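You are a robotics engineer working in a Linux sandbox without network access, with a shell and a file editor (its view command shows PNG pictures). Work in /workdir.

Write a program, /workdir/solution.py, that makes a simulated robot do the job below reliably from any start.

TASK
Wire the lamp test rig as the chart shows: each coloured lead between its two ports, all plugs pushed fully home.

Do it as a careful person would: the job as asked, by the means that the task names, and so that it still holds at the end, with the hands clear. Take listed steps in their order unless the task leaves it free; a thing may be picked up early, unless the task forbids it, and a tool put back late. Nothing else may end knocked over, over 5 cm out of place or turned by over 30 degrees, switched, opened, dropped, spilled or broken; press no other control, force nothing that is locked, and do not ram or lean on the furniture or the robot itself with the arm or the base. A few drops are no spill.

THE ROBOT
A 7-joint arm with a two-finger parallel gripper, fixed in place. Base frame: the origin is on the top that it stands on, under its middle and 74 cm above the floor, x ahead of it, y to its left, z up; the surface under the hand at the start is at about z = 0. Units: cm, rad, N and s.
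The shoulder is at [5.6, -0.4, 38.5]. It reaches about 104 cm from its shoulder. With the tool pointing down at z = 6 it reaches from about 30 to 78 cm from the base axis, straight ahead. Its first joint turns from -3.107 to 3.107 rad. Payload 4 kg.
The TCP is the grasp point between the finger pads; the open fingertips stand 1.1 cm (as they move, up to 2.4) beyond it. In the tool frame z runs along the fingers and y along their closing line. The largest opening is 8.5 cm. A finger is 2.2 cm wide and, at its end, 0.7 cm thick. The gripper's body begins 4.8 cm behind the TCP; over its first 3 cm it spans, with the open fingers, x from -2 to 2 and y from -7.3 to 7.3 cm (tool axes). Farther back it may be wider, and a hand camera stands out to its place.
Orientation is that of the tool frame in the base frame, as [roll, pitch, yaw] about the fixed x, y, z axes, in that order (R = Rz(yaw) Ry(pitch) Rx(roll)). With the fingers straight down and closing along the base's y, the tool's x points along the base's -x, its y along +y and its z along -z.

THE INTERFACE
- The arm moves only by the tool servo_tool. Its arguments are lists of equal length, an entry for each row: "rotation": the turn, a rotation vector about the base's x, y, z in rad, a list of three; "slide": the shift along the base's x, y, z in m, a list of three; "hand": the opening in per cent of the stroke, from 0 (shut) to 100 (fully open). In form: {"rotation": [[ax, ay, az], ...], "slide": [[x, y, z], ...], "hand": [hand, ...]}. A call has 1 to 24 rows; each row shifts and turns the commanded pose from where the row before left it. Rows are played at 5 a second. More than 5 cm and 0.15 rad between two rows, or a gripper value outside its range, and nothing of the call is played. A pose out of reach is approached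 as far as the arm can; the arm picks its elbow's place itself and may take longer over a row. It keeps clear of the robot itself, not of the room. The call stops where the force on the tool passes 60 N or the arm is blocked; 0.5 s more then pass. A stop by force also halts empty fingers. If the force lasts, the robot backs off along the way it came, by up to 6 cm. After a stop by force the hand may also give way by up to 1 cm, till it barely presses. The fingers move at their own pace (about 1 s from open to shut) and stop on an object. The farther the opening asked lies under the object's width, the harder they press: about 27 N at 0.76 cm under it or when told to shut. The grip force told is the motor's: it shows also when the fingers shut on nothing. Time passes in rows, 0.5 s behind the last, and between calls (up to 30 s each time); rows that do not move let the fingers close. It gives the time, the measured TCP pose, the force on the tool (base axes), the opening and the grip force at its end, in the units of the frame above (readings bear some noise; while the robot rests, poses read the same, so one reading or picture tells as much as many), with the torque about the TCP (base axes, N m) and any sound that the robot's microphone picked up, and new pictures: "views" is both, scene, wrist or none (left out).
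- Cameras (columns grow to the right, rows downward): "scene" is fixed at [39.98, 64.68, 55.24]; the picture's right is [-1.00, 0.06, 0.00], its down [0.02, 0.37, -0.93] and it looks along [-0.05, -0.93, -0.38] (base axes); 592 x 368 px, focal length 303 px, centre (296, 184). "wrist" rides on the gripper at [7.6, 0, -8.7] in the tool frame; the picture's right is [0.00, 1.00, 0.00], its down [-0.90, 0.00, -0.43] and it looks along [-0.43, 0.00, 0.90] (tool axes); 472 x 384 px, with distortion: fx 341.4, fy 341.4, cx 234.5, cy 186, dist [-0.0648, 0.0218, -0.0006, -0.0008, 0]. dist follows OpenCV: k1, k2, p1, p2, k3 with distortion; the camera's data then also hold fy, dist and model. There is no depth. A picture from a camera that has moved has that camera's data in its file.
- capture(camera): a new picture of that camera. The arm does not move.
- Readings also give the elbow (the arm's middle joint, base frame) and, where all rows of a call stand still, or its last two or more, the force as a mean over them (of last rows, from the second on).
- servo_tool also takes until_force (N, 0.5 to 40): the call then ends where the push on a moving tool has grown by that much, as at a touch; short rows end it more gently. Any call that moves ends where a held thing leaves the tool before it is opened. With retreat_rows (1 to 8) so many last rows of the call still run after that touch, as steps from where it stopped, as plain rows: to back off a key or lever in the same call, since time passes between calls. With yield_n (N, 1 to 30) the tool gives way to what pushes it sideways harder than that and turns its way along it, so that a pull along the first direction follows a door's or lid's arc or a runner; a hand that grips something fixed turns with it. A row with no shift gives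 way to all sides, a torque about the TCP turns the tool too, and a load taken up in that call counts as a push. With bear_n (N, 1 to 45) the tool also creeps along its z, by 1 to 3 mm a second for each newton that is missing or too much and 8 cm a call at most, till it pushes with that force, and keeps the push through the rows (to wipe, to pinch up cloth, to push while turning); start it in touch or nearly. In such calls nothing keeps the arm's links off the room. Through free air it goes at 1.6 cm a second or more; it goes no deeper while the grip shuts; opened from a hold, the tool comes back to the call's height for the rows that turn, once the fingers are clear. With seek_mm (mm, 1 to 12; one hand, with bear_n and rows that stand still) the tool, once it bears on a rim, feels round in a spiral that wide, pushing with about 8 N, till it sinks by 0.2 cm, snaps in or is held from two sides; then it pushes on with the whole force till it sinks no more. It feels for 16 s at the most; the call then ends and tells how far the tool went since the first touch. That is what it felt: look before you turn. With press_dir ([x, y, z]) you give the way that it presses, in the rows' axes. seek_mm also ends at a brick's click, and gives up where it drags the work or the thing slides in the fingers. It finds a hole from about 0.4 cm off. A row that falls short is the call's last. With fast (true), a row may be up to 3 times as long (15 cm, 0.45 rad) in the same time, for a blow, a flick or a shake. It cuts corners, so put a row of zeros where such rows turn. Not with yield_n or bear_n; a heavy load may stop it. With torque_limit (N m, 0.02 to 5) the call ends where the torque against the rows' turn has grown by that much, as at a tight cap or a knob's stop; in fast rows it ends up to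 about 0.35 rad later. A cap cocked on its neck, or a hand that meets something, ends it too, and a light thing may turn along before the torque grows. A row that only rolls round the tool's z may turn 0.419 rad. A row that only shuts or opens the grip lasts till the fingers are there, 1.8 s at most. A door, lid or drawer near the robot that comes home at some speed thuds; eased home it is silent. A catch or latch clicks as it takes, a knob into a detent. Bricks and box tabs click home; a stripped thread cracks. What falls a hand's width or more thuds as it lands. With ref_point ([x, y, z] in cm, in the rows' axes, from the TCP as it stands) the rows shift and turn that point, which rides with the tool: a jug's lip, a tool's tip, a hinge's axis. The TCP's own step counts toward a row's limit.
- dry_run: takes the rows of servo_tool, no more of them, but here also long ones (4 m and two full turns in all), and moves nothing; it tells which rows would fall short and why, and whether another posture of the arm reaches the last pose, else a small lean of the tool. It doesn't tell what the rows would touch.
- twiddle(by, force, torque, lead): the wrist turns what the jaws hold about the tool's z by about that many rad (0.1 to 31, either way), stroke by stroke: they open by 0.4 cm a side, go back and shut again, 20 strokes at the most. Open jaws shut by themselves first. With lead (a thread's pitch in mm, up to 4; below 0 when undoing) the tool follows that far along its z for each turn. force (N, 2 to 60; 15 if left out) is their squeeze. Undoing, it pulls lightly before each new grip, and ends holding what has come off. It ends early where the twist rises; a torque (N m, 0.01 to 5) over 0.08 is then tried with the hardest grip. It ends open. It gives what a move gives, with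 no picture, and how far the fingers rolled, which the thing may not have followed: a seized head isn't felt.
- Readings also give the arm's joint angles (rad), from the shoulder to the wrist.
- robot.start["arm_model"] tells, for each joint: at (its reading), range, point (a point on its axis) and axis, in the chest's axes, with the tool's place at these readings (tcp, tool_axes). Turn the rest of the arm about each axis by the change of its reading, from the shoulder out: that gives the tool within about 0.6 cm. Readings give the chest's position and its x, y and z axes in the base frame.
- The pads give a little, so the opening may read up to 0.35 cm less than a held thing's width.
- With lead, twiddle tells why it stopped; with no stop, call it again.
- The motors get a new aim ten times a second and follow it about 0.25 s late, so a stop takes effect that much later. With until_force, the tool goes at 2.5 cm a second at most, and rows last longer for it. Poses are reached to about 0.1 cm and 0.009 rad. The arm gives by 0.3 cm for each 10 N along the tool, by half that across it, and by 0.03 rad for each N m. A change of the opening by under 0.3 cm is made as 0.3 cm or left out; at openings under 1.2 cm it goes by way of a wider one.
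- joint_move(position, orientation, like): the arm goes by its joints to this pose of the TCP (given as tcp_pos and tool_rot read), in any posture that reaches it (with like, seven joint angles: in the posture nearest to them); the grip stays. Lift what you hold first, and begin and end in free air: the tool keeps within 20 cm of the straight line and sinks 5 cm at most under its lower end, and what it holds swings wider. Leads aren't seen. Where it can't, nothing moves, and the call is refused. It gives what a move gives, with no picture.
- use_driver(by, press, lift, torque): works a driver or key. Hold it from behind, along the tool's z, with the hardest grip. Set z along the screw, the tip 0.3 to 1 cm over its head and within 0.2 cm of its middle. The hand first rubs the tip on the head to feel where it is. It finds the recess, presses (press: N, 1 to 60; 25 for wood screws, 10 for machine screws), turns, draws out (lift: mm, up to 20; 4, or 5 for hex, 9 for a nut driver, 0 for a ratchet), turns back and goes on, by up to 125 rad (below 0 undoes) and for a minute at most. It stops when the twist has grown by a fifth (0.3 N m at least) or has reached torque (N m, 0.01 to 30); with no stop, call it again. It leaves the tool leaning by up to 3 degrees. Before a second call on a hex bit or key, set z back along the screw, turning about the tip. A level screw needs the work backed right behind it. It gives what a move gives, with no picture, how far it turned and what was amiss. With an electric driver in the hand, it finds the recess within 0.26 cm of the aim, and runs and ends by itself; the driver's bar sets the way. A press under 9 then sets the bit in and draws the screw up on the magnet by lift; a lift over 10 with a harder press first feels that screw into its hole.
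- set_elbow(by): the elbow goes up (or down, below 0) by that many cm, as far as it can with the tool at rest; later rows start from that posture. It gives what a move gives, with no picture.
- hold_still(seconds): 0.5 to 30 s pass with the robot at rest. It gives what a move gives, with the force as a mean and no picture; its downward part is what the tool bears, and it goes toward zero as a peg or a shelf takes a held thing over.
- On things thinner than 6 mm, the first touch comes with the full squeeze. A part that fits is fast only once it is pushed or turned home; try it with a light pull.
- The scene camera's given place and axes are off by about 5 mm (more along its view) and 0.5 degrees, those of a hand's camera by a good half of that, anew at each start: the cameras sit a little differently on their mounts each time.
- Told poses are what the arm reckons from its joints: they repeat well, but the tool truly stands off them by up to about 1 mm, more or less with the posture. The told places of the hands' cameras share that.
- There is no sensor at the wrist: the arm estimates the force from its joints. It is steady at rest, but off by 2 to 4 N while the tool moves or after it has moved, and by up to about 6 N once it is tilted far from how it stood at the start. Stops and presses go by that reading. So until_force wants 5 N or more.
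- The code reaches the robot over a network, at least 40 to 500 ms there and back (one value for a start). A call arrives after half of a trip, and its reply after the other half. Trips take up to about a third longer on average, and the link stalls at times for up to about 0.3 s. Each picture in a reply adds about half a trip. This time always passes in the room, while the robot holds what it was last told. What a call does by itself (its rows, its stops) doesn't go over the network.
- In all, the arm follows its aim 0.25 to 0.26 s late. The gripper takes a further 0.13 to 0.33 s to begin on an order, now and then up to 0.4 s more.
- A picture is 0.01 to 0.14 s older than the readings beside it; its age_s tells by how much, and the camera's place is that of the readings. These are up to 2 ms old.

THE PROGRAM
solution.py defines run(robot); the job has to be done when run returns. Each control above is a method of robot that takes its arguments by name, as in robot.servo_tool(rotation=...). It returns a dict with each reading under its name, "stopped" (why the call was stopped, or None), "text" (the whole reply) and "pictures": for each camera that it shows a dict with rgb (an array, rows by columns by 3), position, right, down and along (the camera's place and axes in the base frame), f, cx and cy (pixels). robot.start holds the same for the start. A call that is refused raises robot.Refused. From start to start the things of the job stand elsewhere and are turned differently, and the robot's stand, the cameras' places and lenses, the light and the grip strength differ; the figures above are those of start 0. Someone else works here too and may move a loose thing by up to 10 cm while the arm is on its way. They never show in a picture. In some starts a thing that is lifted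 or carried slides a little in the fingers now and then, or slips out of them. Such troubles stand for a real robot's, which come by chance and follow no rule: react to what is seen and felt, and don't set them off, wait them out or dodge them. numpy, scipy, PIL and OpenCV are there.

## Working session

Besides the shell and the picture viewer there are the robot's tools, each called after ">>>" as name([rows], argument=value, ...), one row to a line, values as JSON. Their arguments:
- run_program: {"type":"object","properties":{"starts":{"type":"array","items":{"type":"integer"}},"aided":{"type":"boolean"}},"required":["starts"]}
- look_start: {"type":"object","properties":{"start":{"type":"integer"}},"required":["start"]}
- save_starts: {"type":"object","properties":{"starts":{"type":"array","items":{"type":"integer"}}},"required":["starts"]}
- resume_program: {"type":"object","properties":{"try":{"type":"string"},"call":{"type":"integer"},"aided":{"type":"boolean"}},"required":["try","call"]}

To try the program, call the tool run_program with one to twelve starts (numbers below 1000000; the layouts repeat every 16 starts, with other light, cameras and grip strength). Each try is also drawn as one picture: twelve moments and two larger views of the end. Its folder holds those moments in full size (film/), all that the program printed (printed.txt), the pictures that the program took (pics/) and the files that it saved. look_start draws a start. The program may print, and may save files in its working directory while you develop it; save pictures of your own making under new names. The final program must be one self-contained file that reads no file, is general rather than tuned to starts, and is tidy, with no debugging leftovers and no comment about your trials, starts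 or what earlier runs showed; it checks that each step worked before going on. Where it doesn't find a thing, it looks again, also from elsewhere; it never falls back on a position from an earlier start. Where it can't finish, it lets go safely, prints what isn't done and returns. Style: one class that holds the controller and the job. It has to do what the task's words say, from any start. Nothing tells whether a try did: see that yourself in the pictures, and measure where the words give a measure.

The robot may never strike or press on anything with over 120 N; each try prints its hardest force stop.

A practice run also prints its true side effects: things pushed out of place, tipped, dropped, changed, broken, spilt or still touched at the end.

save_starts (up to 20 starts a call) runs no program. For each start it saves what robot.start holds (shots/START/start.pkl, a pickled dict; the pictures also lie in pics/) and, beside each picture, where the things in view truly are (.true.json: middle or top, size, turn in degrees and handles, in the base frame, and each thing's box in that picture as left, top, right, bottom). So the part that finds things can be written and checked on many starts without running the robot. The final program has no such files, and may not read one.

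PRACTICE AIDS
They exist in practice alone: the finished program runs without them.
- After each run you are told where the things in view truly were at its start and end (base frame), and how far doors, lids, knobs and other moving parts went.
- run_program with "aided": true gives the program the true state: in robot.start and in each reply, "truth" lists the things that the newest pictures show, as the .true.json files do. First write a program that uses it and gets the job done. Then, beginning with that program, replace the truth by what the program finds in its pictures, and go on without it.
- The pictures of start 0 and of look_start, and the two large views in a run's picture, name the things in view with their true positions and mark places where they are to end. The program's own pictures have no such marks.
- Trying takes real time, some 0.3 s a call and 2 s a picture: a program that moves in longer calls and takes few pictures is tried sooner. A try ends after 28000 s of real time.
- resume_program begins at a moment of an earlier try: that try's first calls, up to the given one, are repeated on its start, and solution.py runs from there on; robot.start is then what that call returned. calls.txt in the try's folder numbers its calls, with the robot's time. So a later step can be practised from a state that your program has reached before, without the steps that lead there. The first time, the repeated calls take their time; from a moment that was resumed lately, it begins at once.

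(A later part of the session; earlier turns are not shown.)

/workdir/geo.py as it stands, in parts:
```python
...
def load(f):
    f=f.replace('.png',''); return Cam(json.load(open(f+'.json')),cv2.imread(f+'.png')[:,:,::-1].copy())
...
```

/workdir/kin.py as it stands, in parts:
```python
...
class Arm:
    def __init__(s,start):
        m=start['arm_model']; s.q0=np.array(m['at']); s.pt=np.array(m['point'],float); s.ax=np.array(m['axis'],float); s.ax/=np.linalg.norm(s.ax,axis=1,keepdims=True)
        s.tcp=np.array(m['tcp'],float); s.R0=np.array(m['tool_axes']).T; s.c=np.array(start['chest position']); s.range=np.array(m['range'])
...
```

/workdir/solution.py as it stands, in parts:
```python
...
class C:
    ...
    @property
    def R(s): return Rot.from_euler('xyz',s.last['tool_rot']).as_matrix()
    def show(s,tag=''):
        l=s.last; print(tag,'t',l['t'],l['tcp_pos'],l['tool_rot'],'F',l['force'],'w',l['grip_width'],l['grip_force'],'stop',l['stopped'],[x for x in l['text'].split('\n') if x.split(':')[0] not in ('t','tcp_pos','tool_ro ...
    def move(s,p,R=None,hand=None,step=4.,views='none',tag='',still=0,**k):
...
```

```bash
cd /workdir; mkdir -p src; cat > src/00_head.py <<'EOF'
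"""Wire the lamp test rig as its chart shows.

The job is worked out in the rig's own frame: the origin lies on the bench under the middle of the
front panel, x points out of the panel, y runs from the supply to the lamp and z is up (cm, rad).
A pose of the hand is [x, y, z, yaw, pitch, roll] of the point midway between the fingertips.
At yaw 0 the hand camera is on the side away from the rig and a held plug points at the panel.
"""
from types import SimpleNamespace

import cv2
import numpy as np
from scipy import ndimage
from scipy.optimize import least_squares
from scipy.spatial.transform import Rotation

# The rig: five boxes in a row, each with a plus and a minus port.
BOX_PITCH, BOX_WIDTH, BOX_DEPTH, BOX_TOP = 8.8, 8.3, 8.0, 6.3
BOX_TINTS = [(0.85, -0.1, -0.3), (0.0, 0.03, -0.4), (-0.45, 0.45, -0.25), (0.35, -0.9, 0.0), (-0.6, -0.4, -0.25)]
WOOD_TINT = (0.2, -0.35, 0.1)
PORT_Y = np.array([(box - 2) * BOX_PITCH + side for box in range(5) for side in (-2.1, 2.1)])
PORT_Z, PORT_RADIUS = 4.2, 0.85
RIG_END = 2 * BOX_PITCH + BOX_WIDTH / 2
PORT_NAMES = [f"{box} {sign}" for box in ("supply", "switch", "meter", "resistor", "lamp") for sign in "+-"]

# The hand and the arm.
TIP, STROKE = 2.4, 8.5
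JOINT_GIVE = np.array([0.7, 0.7, 0.7, 0.7, 3.6, 3.6, 3.6]) * 1e-3


def turn_z(angle):
    c, s = np.cos(angle), np.sin(angle)
    return np.array([[c, -s, 0.0], [s, c, 0.0], [0.0, 0.0, 1.0]])


def wrap(angle):
    return (angle + np.pi) % (2 * np.pi) - np.pi


def tool_axes(yaw, pitch, roll):
    """Fingers down, rolled about the level x axis, then pitched so that the hand leans to the camera's side."""
    return Rotation.from_euler("ZXY", [yaw, np.pi + roll, -pitch]).as_matrix()


def project(view, points):
    """Pixels of points; those behind the camera or far to its side land outside the picture."""
    local = (np.asarray(points, float) - view.position) @ view.axes
    depth = np.maximum(local[..., 2], 1e-6)
    x, y = np.clip(local[..., 0] / depth, -2, 2), np.clip(local[..., 1] / depth, -2, 2)
    k1, k2, p1, p2, k3 = view.dist
    r = x * x + y * y
    gain = 1 + r * (k1 + r * (k2 + r * k3))
    u = x * gain + 2 * p1 * x * y + p2 * (r + 2 * x * x)
    v = y * gain + p1 * (r + 2 * y * y) + 2 * p2 * x * y
    return np.stack([u, v], -1) * view.focal + view.centre


def sample(view, image, points, outside=0.0):
    """Values of an image of this view at a two-dimensional array of points."""
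    pixels = project(view, points).astype(np.float32)
    return cv2.remap(image, pixels[..., 0], pixels[..., 1], cv2.INTER_LINEAR, borderValue=(outside,) * 4)


def grid(origin, down, across, rows, columns):
    """Points at origin + row * down + column * across."""
    rows, columns = np.asarray(rows, float), np.asarray(columns, float)
    return np.asarray(origin, float) + rows[:, None, None] * down + columns[None, :, None] * across


def tints(rgb):
    """Log red/green, log blue/green and log brightness; shade changes only the last."""
    rgb = rgb.astype(np.float32) + 6
    return np.stack([np.log(rgb[..., 0] / rgb[..., 1]), np.log(rgb[..., 2] / rgb[..., 1]), np.log(rgb.mean(-1))], -1)


EX, EY, EZ = np.eye(3)


EOF
cat > src/10_motion.py <<'EOF'
class Wiring:
    """Controller and job."""

    def __init__(self, robot):
        self.robot = robot
        self.reading = robot.start
        self.origin, self.heading = np.zeros(3), 0.0
        self.mount = np.zeros(6)
        self.opening = STROKE
        self.aim = self.tcp_pose()
        model = robot.start["arm_model"]
        self.shoulder = np.array([*model["point"][0][:2], model["point"][1][2]]) + robot.start["chest position"]
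        self.wrist_length = np.linalg.norm(np.subtract(model["tcp"], model["point"][5]))
        self.heard = ""

    # ------------------------------------------------------------------ moving

    def tcp_pose(self):
        """Measured place and axes of the TCP in the base frame."""
        return np.array(self.reading["tcp_pos"]), Rotation.from_euler("xyz", self.reading["tool_rot"]).as_matrix()

    def to_base(self, pose):
        axes = turn_z(self.heading) @ tool_axes(*pose[3:])
        return self.origin + turn_z(self.heading) @ pose[:3] - TIP * axes[:, 2], axes

    def from_base(self, place, axes):
        back = turn_z(-self.heading)
        tip = back @ (place + TIP * axes[:, 2] - self.origin)
        yaw, roll, pitch = Rotation.from_matrix(back @ axes).as_euler("ZXY")
        return np.array([*tip, self.unwind(yaw, tip), -pitch, wrap(roll - np.pi)])

    def pose(self):
        return self.from_base(*self.tcp_pose())

    def outward(self, point):
        """Direction from the arm's first joint to a point: the yaw at which the last joint is centred."""
        ray = np.asarray(point[:3]) - turn_z(-self.heading) @ (self.shoulder - self.origin)
        return np.arctan2(ray[1], ray[0])

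    def unwind(self, yaw, point):
        return self.outward(point) + wrap(yaw - self.outward(point))

    def stretch(self, pose):
        """Distance of the wrist from the shoulder."""
        place, axes = self.to_base(pose)
        return np.linalg.norm(place - self.wrist_length * axes[:, 2] - self.shoulder)

    def play(self, targets, rest=0, **options):
        """Send one row for each TCP pose of the base frame; False if the arm stopped early."""
        targets = list(targets) + [targets[-1]] * rest
        hand = float(np.clip(100 * self.opening / STROKE, 0, 100))
        for first in range(0, len(targets), 24):
            chain = [self.aim] + targets[first:first + 24]
            self.reading = self.robot.servo_tool(
                rotation=[Rotation.from_matrix(b[1] @ a[1].T).as_rotvec().tolist() for a, b in zip(chain, chain[1:])],
                slide=[((b[0] - a[0]) / 100).tolist() for a, b in zip(chain, chain[1:])],
                hand=[hand] * (len(chain) - 1), **options)
            self.heard += "".join(line for line in self.reading["text"].splitlines() if line.startswith("heard"))
            if self.reading["stopped"]:
                self.aim = self.aim_after_stop(chain)
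                return False
            self.aim = chain[-1]
        return True

    def aim_after_stop(self, chain):
        """The commanded pose after a stop: the measured one, or the nearest on the rows' line."""
        place, axes = self.tcp_pose()
        if "row's line" not in self.reading["stopped"]:
            return place, axes
        best = (np.inf, place, axes)
        for a, b in zip(chain, chain[1:]):
            step = b[0] - a[0]
            share = np.clip((place - a[0]) @ step / max(step @ step, 1e-9), 0, 1)
            turn = Rotation.from_matrix(b[1] @ a[1].T).as_rotvec()
            point = a[0] + share * step
            if np.linalg.norm(point - place) < best[0]:
                best = (np.linalg.norm(point - place), point, Rotation.from_rotvec(share * turn).as_matrix() @ a[1])
        return best[1:]

    def move(self, *poses, step=4.0, opening=None, **options):
        """Go through poses on straight lines, in rows of at most step cm."""
        if opening is not None:
            self.opening = opening
        last, targets = self.from_base(*self.aim), []
        for pose in poses:
            pose = np.array(pose, float)
            pose[3] = self.unwind(pose[3], pose)
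            change = pose - last
            turn = np.abs(change[3:]).sum()
            count = max(1, int(np.ceil(max((np.linalg.norm(change[:3]) + TIP * turn) / step, turn / 0.14))))
            targets += [self.to_base(last + change * (k + 1) / count) for k in range(count)]
            last = pose
        return self.play(targets, **options)

    def grip(self, opening, **options):
        self.opening = opening
        return self.play([self.aim], rest=1, **options)

    # ------------------------------------------------------------------ pictures

    def make_view(self, picture, on_hand=True):
        view = SimpleNamespace(
            rgb=np.asarray(picture["rgb"]), on_hand=on_hand, tcp=self.tcp_pose(), opening=self.reading["grip_width"],
            told=(np.array(picture["position"], float), np.array([picture[k] for k in ("right", "down", "along")], float).T),
            focal=np.array([picture["f"], picture.get("fy", picture["f"])]), centre=np.array([picture["cx"], picture["cy"]]),
            dist=np.array(picture.get("dist", np.zeros(5)), float))
        return self.place_view(view)

    def place_view(self, view):
        """Put the camera into the rig frame, corrected by what is known of its mount."""
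        position, axes = view.told
        if view.on_hand:
            position = position + axes @ self.mount[:3]
            axes = axes @ Rotation.from_rotvec(self.mount[3:]).as_matrix()
        back = turn_z(-self.heading)
        view.position, view.axes = back @ (position - self.origin), back @ axes
        return view

    def last_view(self):
        return self.make_view(self.reading["pictures"]["wrist"])

    def look(self, *poses, **options):
        """Move, come to rest and take a picture with the hand camera."""
        if not self.move(*poses, rest=2, views="wrist", **options) and "wrist" not in self.reading.get("pictures", {}):
            self.play([self.aim], views="wrist")
        return self.last_view()

EOF
cat > src/20_rig.py <<'EOF'
    # ------------------------------------------------------------------ finding the rig

    @staticmethod
    def top_pattern(cell):
        """Tints of the boxes' tops and the bench around them, with the grid's coordinates."""
        xs = np.arange(-BOX_DEPTH - 1.6, 2.0, cell)
        ys = np.arange(-RIG_END - 1.2, RIG_END + 1.3, cell)
        x, y = np.meshgrid(xs, ys, indexing="ij")
        pattern = np.tile(np.float32(WOOD_TINT), x.shape + (1,))
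        for box, tint in enumerate(BOX_TINTS):
            pattern[(abs(y - (box - 2) * BOX_PITCH) < BOX_PITCH / 2) & (abs(x + BOX_DEPTH / 2) < BOX_DEPTH / 2)] = tint
        pattern[(abs(y) < 2.6) & (abs(x + 4.2) < 2.2)] = (0.0, -0.05, 0.35)
        return cv2.GaussianBlur(pattern, (0, 0), 0.7), xs[0], ys[0]

    def match_top(self, view, reach, angles, cell):
        """For each angle the best fit of the rig's top within reach of the frame's origin: (score, place, angle)."""
        features = tints(view.rgb)
        features[..., 2] = 0.5 * (features[..., 2] - np.percentile(features[..., 2], 65))
        features = cv2.GaussianBlur(features, (0, 0), 0.8) - np.float32(WOOD_TINT)
        pattern, x0, y0 = self.top_pattern(cell)
        rows = np.arange(x0 - reach, 2.0 + reach, cell)
        columns = np.arange(y0 - reach, -y0 + reach, cell)
        fits = []
        for angle in angles:
            axes = turn_z(angle)
            top = sample(view, features, grid(BOX_TOP * EZ, axes[:, 0], axes[:, 1], rows, columns))
            top += np.random.default_rng(0).normal(0, 0.02, top.shape).astype(np.float32)
            _, score, _, (column, row) = cv2.minMaxLoc(cv2.matchTemplate(top, pattern, cv2.TM_CCOEFF_NORMED))
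            fits.append((score, axes @ [rows[row] - x0, columns[column] - y0, 0], angle))
        return sorted(fits, key=lambda fit: -fit[0])

    def shift_frame(self, place, angle):
        self.origin = self.origin + turn_z(self.heading) @ place
        self.heading += angle

    def spot_rig(self, view):
        """Search a whole picture for the rig; sets the frame and gives the match's score."""
        self.origin, self.heading = np.zeros(3), 0.0
        _, place, angle = self.match_top(self.place_view(view), 85, np.arange(-np.pi, np.pi, 0.09), 0.8)[0]
        self.shift_frame(place, angle)
        return self.settle_rig(view)

    def settle_rig(self, view):
        score, place, angle = self.match_top(self.place_view(view), 4, np.linspace(-0.1, 0.1, 21), 0.2)[0]
        self.shift_frame(place, angle)
        return score

EOF
cat > build.sh <<'EOF'
#!/bin/bash
# usage: build.sh [extra tail files]
cd /workdir; cat src/[0-8]*.py > lib.py; cat lib.py "${@:-src/90_run.py}" > solution.py
EOF
chmod +x build.sh; cat src/[0-8]*.py > lib.py
cat > t_coarse.py <<'EOF'
import pickle,time,numpy as np
from lib import *
np.set_printoptions(precision=2,suppress=True,linewidth=160)
for l in range(16):
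  for i in (l,l+16,l+32):
    st=pickle.load(open(f'shots/{i}/start.pkl','rb'))
    w=Wiring(SimpleNamespace(start=st)); t=time.time()
    sc=w.spot_rig(w.make_view(st['pictures']['scene'],False))
    print(f'{i:2d} {sc:.2f}',w.origin[:2],f'{np.degrees(w.heading):.1f}',end=' | ')
  print(f'{time.time()-t:.1f}')
EOF
python3 t_coarse.py
```

```text
 0 0.81 [ 49.33 -14.98] -0.1 | 16 0.76 [ 47.75 -17.  ] -0.1 | 32 0.83 [ 48.14 -15.99] -0.1 | 1.2
 1 0.85 [10.17 51.58] 45.2 | 17 0.83 [10.63 50.87] 45.2 | 33 0.87 [ 9.48 51.42] 45.2 | 1.2
 2 0.83 [ 48.94 -16.18] -0.1 | 18 0.77 [ 47.93 -16.61] 1.1 | 34 0.78 [ 48.34 -16.59] -0.7 | 1.1
 3 0.85 [11.88 51.07] 44.6 | 19 0.78 [ 9.76 51.7 ] 45.2 | 35 0.74 [10.15 51.09] 44.6 | 1.1
 4 0.79 [42.75 29.57] -0.1 | 20 0.82 [44.16 28.77] -0.1 | 36 0.83 [43.36 28.77] -0.1 | 1.1
 5 0.79 [ 49.93 -15.78] 1.1 | 21 0.83 [ 48.94 -15.38] -0.1 | 37 0.75 [ 48.13 -15.59] -0.1 | 1.1
 6 0.80 [10.89 51.17] 44.6 | 22 0.80 [10.16 51.58] 44.6 | 38 0.81 [10.3  51.72] 44.6 | 1.1
 7 0.79 [15.82 49.1 ] 89.9 | 23 0.79 [16.77 47.88] 89.9 | 39 0.81 [15.39 48.5 ] 89.9 | 1.1
 8 0.64 [10.04 51.42] 45.7 | 24 0.86 [ 9.9  51.28] 44.6 | 40 0.59 [10.31 52.  ] 45.2 | 1.0
 9 0.84 [15.99 48.1 ] 89.9 | 25 0.81 [15.57 47.9 ] 90.4 | 41 0.83 [16.77 47.67] 90.4 | 1.1
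10 0.79 [15.99 48.5 ] 89.9 | 26 0.83 [15.62 49.1 ] 89.9 | 42 0.71 [16.21 49.3 ] 88.7 | 1.1
11 0.82 [16.02 49.5 ] 89.9 | 27 0.86 [15.57 48.1 ] 89.9 | 43 0.51 [16.18 48.23] 90.4 | 1.2
12 0.80 [38.66 24.35] 45.2 | 28 0.82 [38.41 23.5 ] 44.6 | 44 0.84 [39.26 23.26] 44.6 | 1.1
13 0.73 [43.56 29.38] -0.1 | 29 0.78 [42.76 29.17] -0.1 | 45 0.73 [42.97 28.38] -1.2 | 1.1
14 0.86 [10.08 50.29] 45.2 | 30 0.82 [10.75 51.32] 44.6 | 46 0.80 [11.73 50.93] 44.6 | 1.0
15 0.86 [11.17 51.45] 45.2 | 31 0.75 [ 9.33 51.56] 45.2 | 47 0.64 [10.06 51.14] 45.7 | 1.1
```

```bash
cd /workdir && ls && cat build.sh && cat src/*.py
```

```text
base_dev.py
build.sh
crop.py
geo.py
kin.py
lib.py
mont.py
pics
runs
shots
solution.py
src
start0
t_coarse.py
v
#!/bin/bash
# usage: build.sh [extra tail files]
cd /workdir; cat src/[0-8]*.py > lib.py; cat lib.py "${@:-src/90_run.py}" > solution.py
"""Wire the lamp test rig as its chart shows.

The job is worked out in the rig's own frame: the origin lies on the bench under the middle of the
front panel, x points out of the panel, y runs from the supply to the lamp and z is up (cm, rad).
A pose of the hand is [x, y, z, yaw, pitch, roll] of the point midway between the fingertips.
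At yaw 0 the hand camera is on the side away from the rig and a held plug points at the panel.
"""
from types import SimpleNamespace

import cv2
import numpy as np
from scipy import ndimage
from scipy.optimize import least_squares
from scipy.spatial.transform import Rotation

# The rig: five boxes in a row, each with a plus and a minus port.
BOX_PITCH, BOX_WIDTH, BOX_DEPTH, BOX_TOP = 8.8, 8.3, 8.0, 6.3
BOX_TINTS = [(0.85, -0.1, -0.3), (0.0, 0.03, -0.4), (-0.45, 0.45, -0.25), (0.35, -0.9, 0.0), (-0.6, -0.4, -0.25)]
WOOD_TINT = (0.2, -0.35, 0.1)
PORT_Y = np.array([(box - 2) * BOX_PITCH + side for box in range(5) for side in (-2.1, 2.1)])
PORT_Z, PORT_RADIUS = 4.2, 0.85
RIG_END = 2 * BOX_PITCH + BOX_WIDTH / 2
PORT_NAMES = [f"{box} {sign}" for box in ("supply", "switch", "meter", "resistor", "lamp") for sign in "+-"]

# The hand and the arm.
TIP, STROKE = 2.4, 8.5
JOINT_GIVE = np.array([0.7, 0.7, 0.7, 0.7, 3.6, 3.6, 3.6]) * 1e-3


def turn_z(angle):
    c, s = np.cos(angle), np.sin(angle)
    return np.array([[c, -s, 0.0], [s, c, 0.0], [0.0, 0.0, 1.0]])


def wrap(angle):
    return (angle + np.pi) % (2 * np.pi) - np.pi


def tool_axes(yaw, pitch, roll):
    """Fingers down, rolled about the level x axis, then pitched so that the hand leans to the camera's side."""
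    return Rotation.from_euler("ZXY", [yaw, np.pi + roll, -pitch]).as_matrix()


def project(view, points):
    """Pixels of points; those behind the camera or far to its side land outside the picture."""
    local = (np.asarray(points, float) - view.position) @ view.axes
    depth = np.maximum(local[..., 2], 1e-6)
    x, y = np.clip(local[..., 0] / depth, -2, 2), np.clip(local[..., 1] / depth, -2, 2)
    k1, k2, p1, p2, k3 = view.dist
    r = x * x + y * y
    gain = 1 + r * (k1 + r * (k2 + r * k3))
    u = x * gain + 2 * p1 * x * y + p2 * (r + 2 * x * x)
    v = y * gain + p1 * (r + 2 * y * y) + 2 * p2 * x * y
    return np.stack([u, v], -1) * view.focal + view.centre


def sample(view, image, points, outside=0.0):
    """Values of an image of this view at a two-dimensional array of points."""
    pixels = project(view, points).astype(np.float32)
    return cv2.remap(image, pixels[..., 0], pixels[..., 1], cv2.INTER_LINEAR, borderValue=(outside,) * 4)


def grid(origin, down, across, rows, columns):
    """Points at origin + row * down + column * across."""
    rows, columns = np.asarray(rows, float), np.asarray(columns, float)
    return np.asarray(origin, float) + rows[:, None, None] * down + columns[None, :, None] * across


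def tints(rgb):
    """Log red/green, log blue/green and log brightness; shade changes only the last."""
    rgb = rgb.astype(np.float32) + 6
    return np.stack([np.log(rgb[..., 0] / rgb[..., 1]), np.log(rgb[..., 2] / rgb[..., 1]), np.log(rgb.mean(-1))], -1)


EX, EY, EZ = np.eye(3)


class Wiring:
    """Controller and job."""

    def __init__(self, robot):
        self.robot = robot
        self.reading = robot.start
        self.origin, self.heading = np.zeros(3), 0.0
        self.mount = np.zeros(6)
        self.opening = STROKE
        self.aim = self.tcp_pose()
        model = robot.start["arm_model"]
        self.shoulder = np.array([*model["point"][0][:2], model["point"][1][2]]) + robot.start["chest position"]
        self.wrist_length = np.linalg.norm(np.subtract(model["tcp"], model["point"][5]))
        self.heard = ""

    # ------------------------------------------------------------------ moving

    def tcp_pose(self):
        """Measured place and axes of the TCP in the base frame."""
        return np.array(self.reading["tcp_pos"]), Rotation.from_euler("xyz", self.reading["tool_rot"]).as_matrix()

    def to_base(self, pose):
        axes = turn_z(self.heading) @ tool_axes(*pose[3:])
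        return self.origin + turn_z(self.heading) @ pose[:3] - TIP * axes[:, 2], axes

    def from_base(self, place, axes):
        back = turn_z(-self.heading)
        tip = back @ (place + TIP * axes[:, 2] - self.origin)
        yaw, roll, pitch = Rotation.from_matrix(back @ axes).as_euler("ZXY")
        return np.array([*tip, self.unwind(yaw, tip), -pitch, wrap(roll - np.pi)])

    def pose(self):
        return self.from_base(*self.tcp_pose())

    def outward(self, point):
        """Direction from the arm's first joint to a point: the yaw at which the last joint is centred."""
        ray = np.asarray(point[:3]) - turn_z(-self.heading) @ (self.shoulder - self.origin)
        return np.arctan2(ray[1], ray[0])

    def unwind(self, yaw, point):
        return self.outward(point) + wrap(yaw - self.outward(point))

    def stretch(self, pose):
        """Distance of the wrist from the shoulder."""
        place, axes = self.to_base(pose)
        return np.linalg.norm(place - self.wrist_length * axes[:, 2] - self.shoulder)

    def play(self, targets, rest=0, **options):
        """Send one row for each TCP pose of the base frame; False if the arm stopped early."""
        targets = list(targets) + [targets[-1]] * rest
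        hand = float(np.clip(100 * self.opening / STROKE, 0, 100))
        for first in range(0, len(targets), 24):
            chain = [self.aim] + targets[first:first + 24]
            self.reading = self.robot.servo_tool(
                rotation=[Rotation.from_matrix(b[1] @ a[1].T).as_rotvec().tolist() for a, b in zip(chain, chain[1:])],
                slide=[((b[0] - a[0]) / 100).tolist() for a, b in zip(chain, chain[1:])],
                hand=[hand] * (len(chain) - 1), **options)
            self.heard += "".join(line for line in self.reading["text"].splitlines() if line.startswith("heard"))
            if self.reading["stopped"]:
                self.aim = self.aim_after_stop(chain)
                return False
            self.aim = chain[-1]
        return True

    def aim_after_stop(self, chain):
        """The commanded pose after a stop: the measured one, or the nearest on the rows' line."""
        place, axes = self.tcp_pose()
        if "row's line" not in self.reading["stopped"]:
            return place, axes
        best = (np.inf, place, axes)
        for a, b in zip(chain, chain[1:]):
            step = b[0] - a[0]
            share = np.clip((place - a[0]) @ step / max(step @ step, 1e-9), 0, 1)
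            turn = Rotation.from_matrix(b[1] @ a[1].T).as_rotvec()
            point = a[0] + share * step
            if np.linalg.norm(point - place) < best[0]:
                best = (np.linalg.norm(point - place), point, Rotation.from_rotvec(share * turn).as_matrix() @ a[1])
        return best[1:]

    def move(self, *poses, step=4.0, opening=None, **options):
        """Go through poses on straight lines, in rows of at most step cm."""
        if opening is not None:
            self.opening = opening
        last, targets = self.from_base(*self.aim), []
        for pose in poses:
            pose = np.array(pose, float)
            pose[3] = self.unwind(pose[3], pose)
            change = pose - last
            turn = np.abs(change[3:]).sum()
            count = max(1, int(np.ceil(max((np.linalg.norm(change[:3]) + TIP * turn) / step, turn / 0.14))))
            targets += [self.to_base(last + change * (k + 1) / count) for k in range(count)]
            last = pose
        return self.play(targets, **options)

    def grip(self, opening, **options):
        self.opening = opening
        return self.play([self.aim], rest=1, **options)

    # ------------------------------------------------------------------ pictures

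    def make_view(self, picture, on_hand=True):
        view = SimpleNamespace(
            rgb=np.asarray(picture["rgb"]), on_hand=on_hand, tcp=self.tcp_pose(), opening=self.reading["grip_width"],
            told=(np.array(picture["position"], float), np.array([picture[k] for k in ("right", "down", "along")], float).T),
            focal=np.array([picture["f"], picture.get("fy", picture["f"])]), centre=np.array([picture["cx"], picture["cy"]]),
            dist=np.array(picture.get("dist", np.zeros(5)), float))
        return self.place_view(view)

    def place_view(self, view):
        """Put the camera into the rig frame, corrected by what is known of its mount."""
        position, axes = view.told
        if view.on_hand:
            position = position + axes @ self.mount[:3]
            axes = axes @ Rotation.from_rotvec(self.mount[3:]).as_matrix()
        back = turn_z(-self.heading)
        view.position, view.axes = back @ (position - self.origin), back @ axes
        return view

    def last_view(self):
        return self.make_view(self.reading["pictures"]["wrist"])

    def look(self, *poses, **options):
        """Move, come to rest and take a picture with the hand camera."""
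        if not self.move(*poses, rest=2, views="wrist", **options) and "wrist" not in self.reading.get("pictures", {}):
            self.play([self.aim], views="wrist")
        return self.last_view()

    # ------------------------------------------------------------------ finding the rig

    @staticmethod
    def top_pattern(cell):
        """Tints of the boxes' tops and the bench around them, with the grid's coordinates."""
        xs = np.arange(-BOX_DEPTH - 1.6, 2.0, cell)
        ys = np.arange(-RIG_END - 1.2, RIG_END + 1.3, cell)
        x, y = np.meshgrid(xs, ys, indexing="ij")
        pattern = np.tile(np.float32(WOOD_TINT), x.shape + (1,))
        for box, tint in enumerate(BOX_TINTS):
            pattern[(abs(y - (box - 2) * BOX_PITCH) < BOX_PITCH / 2) & (abs(x + BOX_DEPTH / 2) < BOX_DEPTH / 2)] = tint
        pattern[(abs(y) < 2.6) & (abs(x + 4.2) < 2.2)] = (0.0, -0.05, 0.35)
        return cv2.GaussianBlur(pattern, (0, 0), 0.7), xs[0], ys[0]

    def match_top(self, view, reach, angles, cell):
        """For each angle the best fit of the rig's top within reach of the frame's origin: (score, place, angle)."""
        features = tints(view.rgb)
        features[..., 2] = 0.5 * (features[..., 2] - np.percentile(features[..., 2], 65))
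        features = cv2.GaussianBlur(features, (0, 0), 0.8) - np.float32(WOOD_TINT)
        pattern, x0, y0 = self.top_pattern(cell)
        rows = np.arange(x0 - reach, 2.0 + reach, cell)
        columns = np.arange(y0 - reach, -y0 + reach, cell)
        fits = []
        for angle in angles:
            axes = turn_z(angle)
            top = sample(view, features, grid(BOX_TOP * EZ, axes[:, 0], axes[:, 1], rows, columns))
            top += np.random.default_rng(0).normal(0, 0.02, top.shape).astype(np.float32)
            _, score, _, (column, row) = cv2.minMaxLoc(cv2.matchTemplate(top, pattern, cv2.TM_CCOEFF_NORMED))
            fits.append((score, axes @ [rows[row] - x0, columns[column] - y0, 0], angle))
        return sorted(fits, key=lambda fit: -fit[0])

    def shift_frame(self, place, angle):
        self.origin = self.origin + turn_z(self.heading) @ place
        self.heading += angle

    def spot_rig(self, view):
        """Search a whole picture for the rig; sets the frame and gives the match's score."""
        self.origin, self.heading = np.zeros(3), 0.0
        _, place, angle = self.match_top(self.place_view(view), 85, np.arange(-np.pi, np.pi, 0.09), 0.8)[0]
        self.shift_frame(place, angle)
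        return self.settle_rig(view)

    def settle_rig(self, view):
        score, place, angle = self.match_top(self.place_view(view), 4, np.linspace(-0.1, 0.1, 21), 0.2)[0]
        self.shift_frame(place, angle)
        return score
```

```bash
cd /workdir && cat base_dev.py && cat solution.py && cat geo.py kin.py mont.py && ls runs
```

```text
import numpy as np, os, time, sys
from scipy.spatial.transform import Rotation as Rot
np.set_printoptions(precision=2,suppress=True)
def tool(yaw, tilt=0.0, roll=0.0):
    x=np.array([np.cos(yaw),np.sin(yaw),0]); z=np.array([0,0,-1.]); y=np.cross(z,x)
    return np.c_[x,y,z]@Rot.from_rotvec([roll,0,0]).as_matrix()@Rot.from_rotvec([0,-tilt,0]).as_matrix()

class C:
    def __init__(s,r): s.r=r; s.last=r.start; s.hand=100
    @property
    def p(s): return np.array(s.last['tcp_pos'])
    @property
    def R(s): return Rot.from_euler('xyz',s.last['tool_rot']).as_matrix()
    def show(s,tag=''):
        l=s.last; print(tag,'t',l['t'],l['tcp_pos'],l['tool_rot'],'F',l['force'],'w',l['grip_width'],l['grip_force'],'stop',l['stopped'],[x for x in l['text'].split('\n') if x.split(':')[0] not in ('t','tcp_pos','tool_rot','force','torque','grip_width','grip_force','joint angles','elbow','chest position','chest axes',"joints allow a turn about the tool's z of")])
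    def move(s,p,R=None,hand=None,step=4.,views='none',tag='',still=0,**k):
        if hand is not None: s.hand=hand
        d=np.array(p)-s.p; rv=np.zeros(3) if R is None else Rot.from_matrix(R@s.R.T).as_rotvec()
        n=max(1,int(np.ceil(max(np.linalg.norm(d)/step,np.linalg.norm(rv)/0.14))))
        s.last=s.r.servo_tool(rotation=[list(rv/n)]*n+[[0,0,0]]*still,slide=[list(d/n/100)]*n+[[0,0,0]]*still,hand=[s.hand]*(n+still),views=views,**k)
        s.show(tag)
        return s.last
    def grip(s,hand,n=2,views='none',tag='grip',**k):
        s.hand=hand
        s.last=s.r.servo_tool(rotation=[[0,0,0]]*n,slide=[[0,0,0]]*n,hand=[hand]*n,views=views,**k); s.show(tag)
    def rel(s,d,rv=(0,0,0),n=1,still=0,views='none',tag='',**k):
        d=np.array(d,float); rv=np.array(rv,float)
        s.last=s.r.servo_tool(rotation=[list(rv/n)]*n+[[0,0,0]]*still,slide=[list(d/n/100)]*n+[[0,0,0]]*still,hand=[s.hand]*(n+still),views=views,**k)
        s.show(tag or str(d))
import numpy as np, os, time, sys
from scipy.spatial.transform import Rotation as Rot
np.set_printoptions(precision=2,suppress=True)
def tool(yaw, tilt=0.0, roll=0.0):
    x=np.array([np.cos(yaw),np.sin(yaw),0]); z=np.array([0,0,-1.]); y=np.cross(z,x)
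    return np.c_[x,y,z]@Rot.from_rotvec([roll,0,0]).as_matrix()@Rot.from_rotvec([0,-tilt,0]).as_matrix()

class C:
    def __init__(s,r): s.r=r; s.last=r.start; s.hand=100
    @property
    def p(s): return np.array(s.last['tcp_pos'])
    @property
    def R(s): return Rot.from_euler('xyz',s.last['tool_rot']).as_matrix()
    def show(s,tag=''):
        l=s.last; print(tag,'t',l['t'],l['tcp_pos'],l['tool_rot'],'F',l['force'],'w',l['grip_width'],l['grip_force'],'stop',l['stopped'],[x for x in l['text'].split('\n') if x.split(':')[0] not in ('t','tcp_pos','tool_rot','force','torque','grip_width','grip_force','joint angles','elbow','chest position','chest axes',"joints allow a turn about the tool's z of")])
    def move(s,p,R=None,hand=None,step=4.,views='none',tag='',still=0,**k):
        if hand is not None: s.hand=hand
        d=np.array(p)-s.p; rv=np.zeros(3) if R is None else Rot.from_matrix(R@s.R.T).as_rotvec()
        n=max(1,int(np.ceil(max(np.linalg.norm(d)/step,np.linalg.norm(rv)/0.14))))
        s.last=s.r.servo_tool(rotation=[list(rv/n)]*n+[[0,0,0]]*still,slide=[list(d/n/100)]*n+[[0,0,0]]*still,hand=[s.hand]*(n+still),views=views,**k)
        s.show(tag)
        return s.last
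    def grip(s,hand,n=2,views='none',tag='grip',**k):
        s.hand=hand
        s.last=s.r.servo_tool(rotation=[[0,0,0]]*n,slide=[[0,0,0]]*n,hand=[hand]*n,views=views,**k); s.show(tag)
    def rel(s,d,rv=(0,0,0),n=1,still=0,views='none',tag='',**k):
        d=np.array(d,float); rv=np.array(rv,float)
        s.last=s.r.servo_tool(rotation=[list(rv/n)]*n+[[0,0,0]]*still,slide=[list(d/n/100)]*n+[[0,0,0]]*still,hand=[s.hand]*(n+still),views=views,**k)
        s.show(tag or str(d))
def run(robot):
    c=C(robot)
    c.move([45,-29,42])
    c.last=robot.joint_move(position=[38.8,44,43],orientation=list(Rot.from_matrix(tool(np.pi/2-0.06)).as_euler('xyz')),like=[0.9,0.6,0,1.0,0,1.5,-0.6])
    c.move([38.8,44,43],tool(np.pi/2-0.06,-0.38),hand=26,views='both',still=4)
    c.move([38.8,44,43],tool(-0.06,0,-0.38),hand=26,views='both',still=2)
    c.move([45,20,43],tool(0),hand=26)
    c.move([58,-15,25],tool(np.pi/2),hand=26)
    for roll in [0,0.2,0.35,0.5,0.65]:
        R=tool(np.pi/2,0,-roll)
        if R[0,2]>0: R=tool(np.pi/2,0,roll)
        tip=np.array([55,-14,0.65+1.85*np.sin(roll)])
        c.move(tip-2.4*R[:,2]+[0,0,3],R)
        c.move(tip-2.4*R[:,2],R)
        c.move(tip-2.4*R[:,2]+[-6,0,0],R,step=0.3,until_force=5,views='wrist')
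        t=c.p+2.4*c.R[:,2]; print('ROLL',roll,'tip d',t[0]-48.38,'z',t[2])
        c.move(c.p+[3,0,1])
    # table touch
    for hand in [26,0]:
        c.move([57.3,-14,4],tool(np.pi/2),hand=hand if hand==0 else 8)
        c.move([57.3,-14,1.5],step=0.2,until_force=5,tag='table')
        c.move([57.3,-14,9])
    # top drag of yellow right plug (50.5,1.1)
    c.move([50.3,1.0,9],tool(0),hand=0,views='wrist')
    c.move([50.3,1.0,4.3],tool(0),views='wrist')
    c.move([50.3,1.0,2.5],step=0.2,until_force=6,views='wrist',tag='press')
    c.rel([0,0,-0.1],still=2)
    c.rel([3,0,0],n=8,views='wrist')
    c.rel([0,0,6],n=2,views='wrist')
    c.move([60,-15,35],tool(0),hand=100,views='both')
import json,cv2,numpy as np
class Cam:
    def __init__(s,d,rgb=None):
        s.p=np.array(d['position'],float); s.R=np.array([d['right'],d['down'],d['along']],float)
        s.K=np.array([[d['f'],0,d['cx']],[0,d.get('fy',d['f']),d['cy']],[0,0,1.]]); s.D=np.array(d.get('dist',np.zeros(5)),float)
        s.rgb=rgb if rgb is not None else d.get('rgb')
    def proj(s,P):
        P=np.asarray(P,float); q=(P-s.p)@s.R.T; x=q[...,0]/q[...,2]; y=q[...,1]/q[...,2]
        k1,k2,p1,p2,k3=s.D; r=x*x+y*y; g=1+k1*r+k2*r*r+k3*r**3
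        return np.stack([s.K[0,0]*(x*g+2*p1*x*y+p2*(r+2*x*x))+s.K[0,2], s.K[1,1]*(y*g+p1*(r+2*y*y)+2*p2*x*y)+s.K[1,2]],-1)
    def ray(s,uv):
        uv=np.asarray(uv,float); n=cv2.undistortPoints(uv.reshape(-1,1,2),s.K,s.D).reshape(-1,2)
        d=np.c_[n,np.ones(len(n))]@s.R; d/=np.linalg.norm(d,axis=1,keepdims=True); return d.reshape(uv.shape[:-1]+(3,))
    def plane(s,uv,z):
        d=s.ray(uv); return s.p+d*((z-s.p[2])/d[...,2])[...,None]
def load(f):
    f=f.replace('.png',''); return Cam(json.load(open(f+'.json')),cv2.imread(f+'.png')[:,:,::-1].copy())
def tri(cams,uvs):
    A=np.zeros((3,3));b=np.zeros(3)
    for c,uv in zip(cams,uvs):
        d=c.ray(uv); M=np.eye(3)-np.outer(d,d); A+=M; b+=M@c.p
    P=np.linalg.solve(A,b); return P,[np.round(c.proj(P)-uv,1) for c,uv in zip(cams,uvs)]
def rect(c,o,u,v,nu,nv,res):
    a,b=np.meshgrid(np.arange(nu)*res,np.arange(nv)*res)
    P=np.array(o)+a[...,None]*np.array(u)+b[...,None]*np.array(v)
    m=c.proj(P).astype(np.float32); return cv2.remap(c.rgb,m[...,0],m[...,1],cv2.INTER_CUBIC)
import numpy as np
from scipy.spatial.transform import Rotation as Rot
class Arm:
    def __init__(s,start):
        m=start['arm_model']; s.q0=np.array(m['at']); s.pt=np.array(m['point'],float); s.ax=np.array(m['axis'],float); s.ax/=np.linalg.norm(s.ax,axis=1,keepdims=True)
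        s.tcp=np.array(m['tcp'],float); s.R0=np.array(m['tool_axes']).T; s.c=np.array(start['chest position']); s.range=np.array(m['range'])
    def fk(s,q):
        R=np.eye(3); t=np.zeros(3); P=[];A=[]
        for i in range(7):
            P.append(R@s.pt[i]+t); A.append(R@s.ax[i])
            Ri=Rot.from_rotvec(s.ax[i]*(q[i]-s.q0[i])).as_matrix()
            t=t+R@(s.pt[i]-Ri@s.pt[i]); R=R@Ri
        return R@s.tcp+t+s.c,R@s.R0,np.array(P)+s.c,np.array(A)
    def jac(s,q,at=None):
        p,R,P,A=s.fk(q); at=p if at is None else at
        return np.vstack([np.cross(A,at-P).T/100,A.T])
import sys,cv2,numpy as np,glob,os
def mont(files,out,cols=3,scale=1.0,labels=None):
    ims=[]
    for i,f in enumerate(files):
        m=cv2.imread(f) if isinstance(f,str) else f.copy()
        if scale!=1: m=cv2.resize(m,None,fx=scale,fy=scale,interpolation=cv2.INTER_CUBIC if scale>1 else cv2.INTER_AREA)
        lab=labels[i] if labels else (os.path.basename(f)[:-4] if isinstance(f,str) else str(i))
        cv2.putText(m,lab,(4,14),0,0.5,(0,0,0),3); cv2.putText(m,lab,(4,14),0,0.5,(0,255,255),1)
        ims.append(m)
    h=max(m.shape[0] for m in ims); w=max(m.shape[1] for m in ims)
    rows=(len(ims)+cols-1)//cols
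    M=np.zeros((rows*h,cols*w,3),np.uint8)
    for i,m in enumerate(ims): M[i//cols*h:i//cols*h+m.shape[0],i%cols*w:i%cols*w+m.shape[1]]=m
    cv2.imwrite(out,M)
if __name__=='__main__':
    mont(sys.argv[4:],sys.argv[1],int(sys.argv[2]),float(sys.argv[3]))
002_start1
003_start0
004_start0
005_start0
006_start0
007_start0
008_start0
009_start0
012_start0
```

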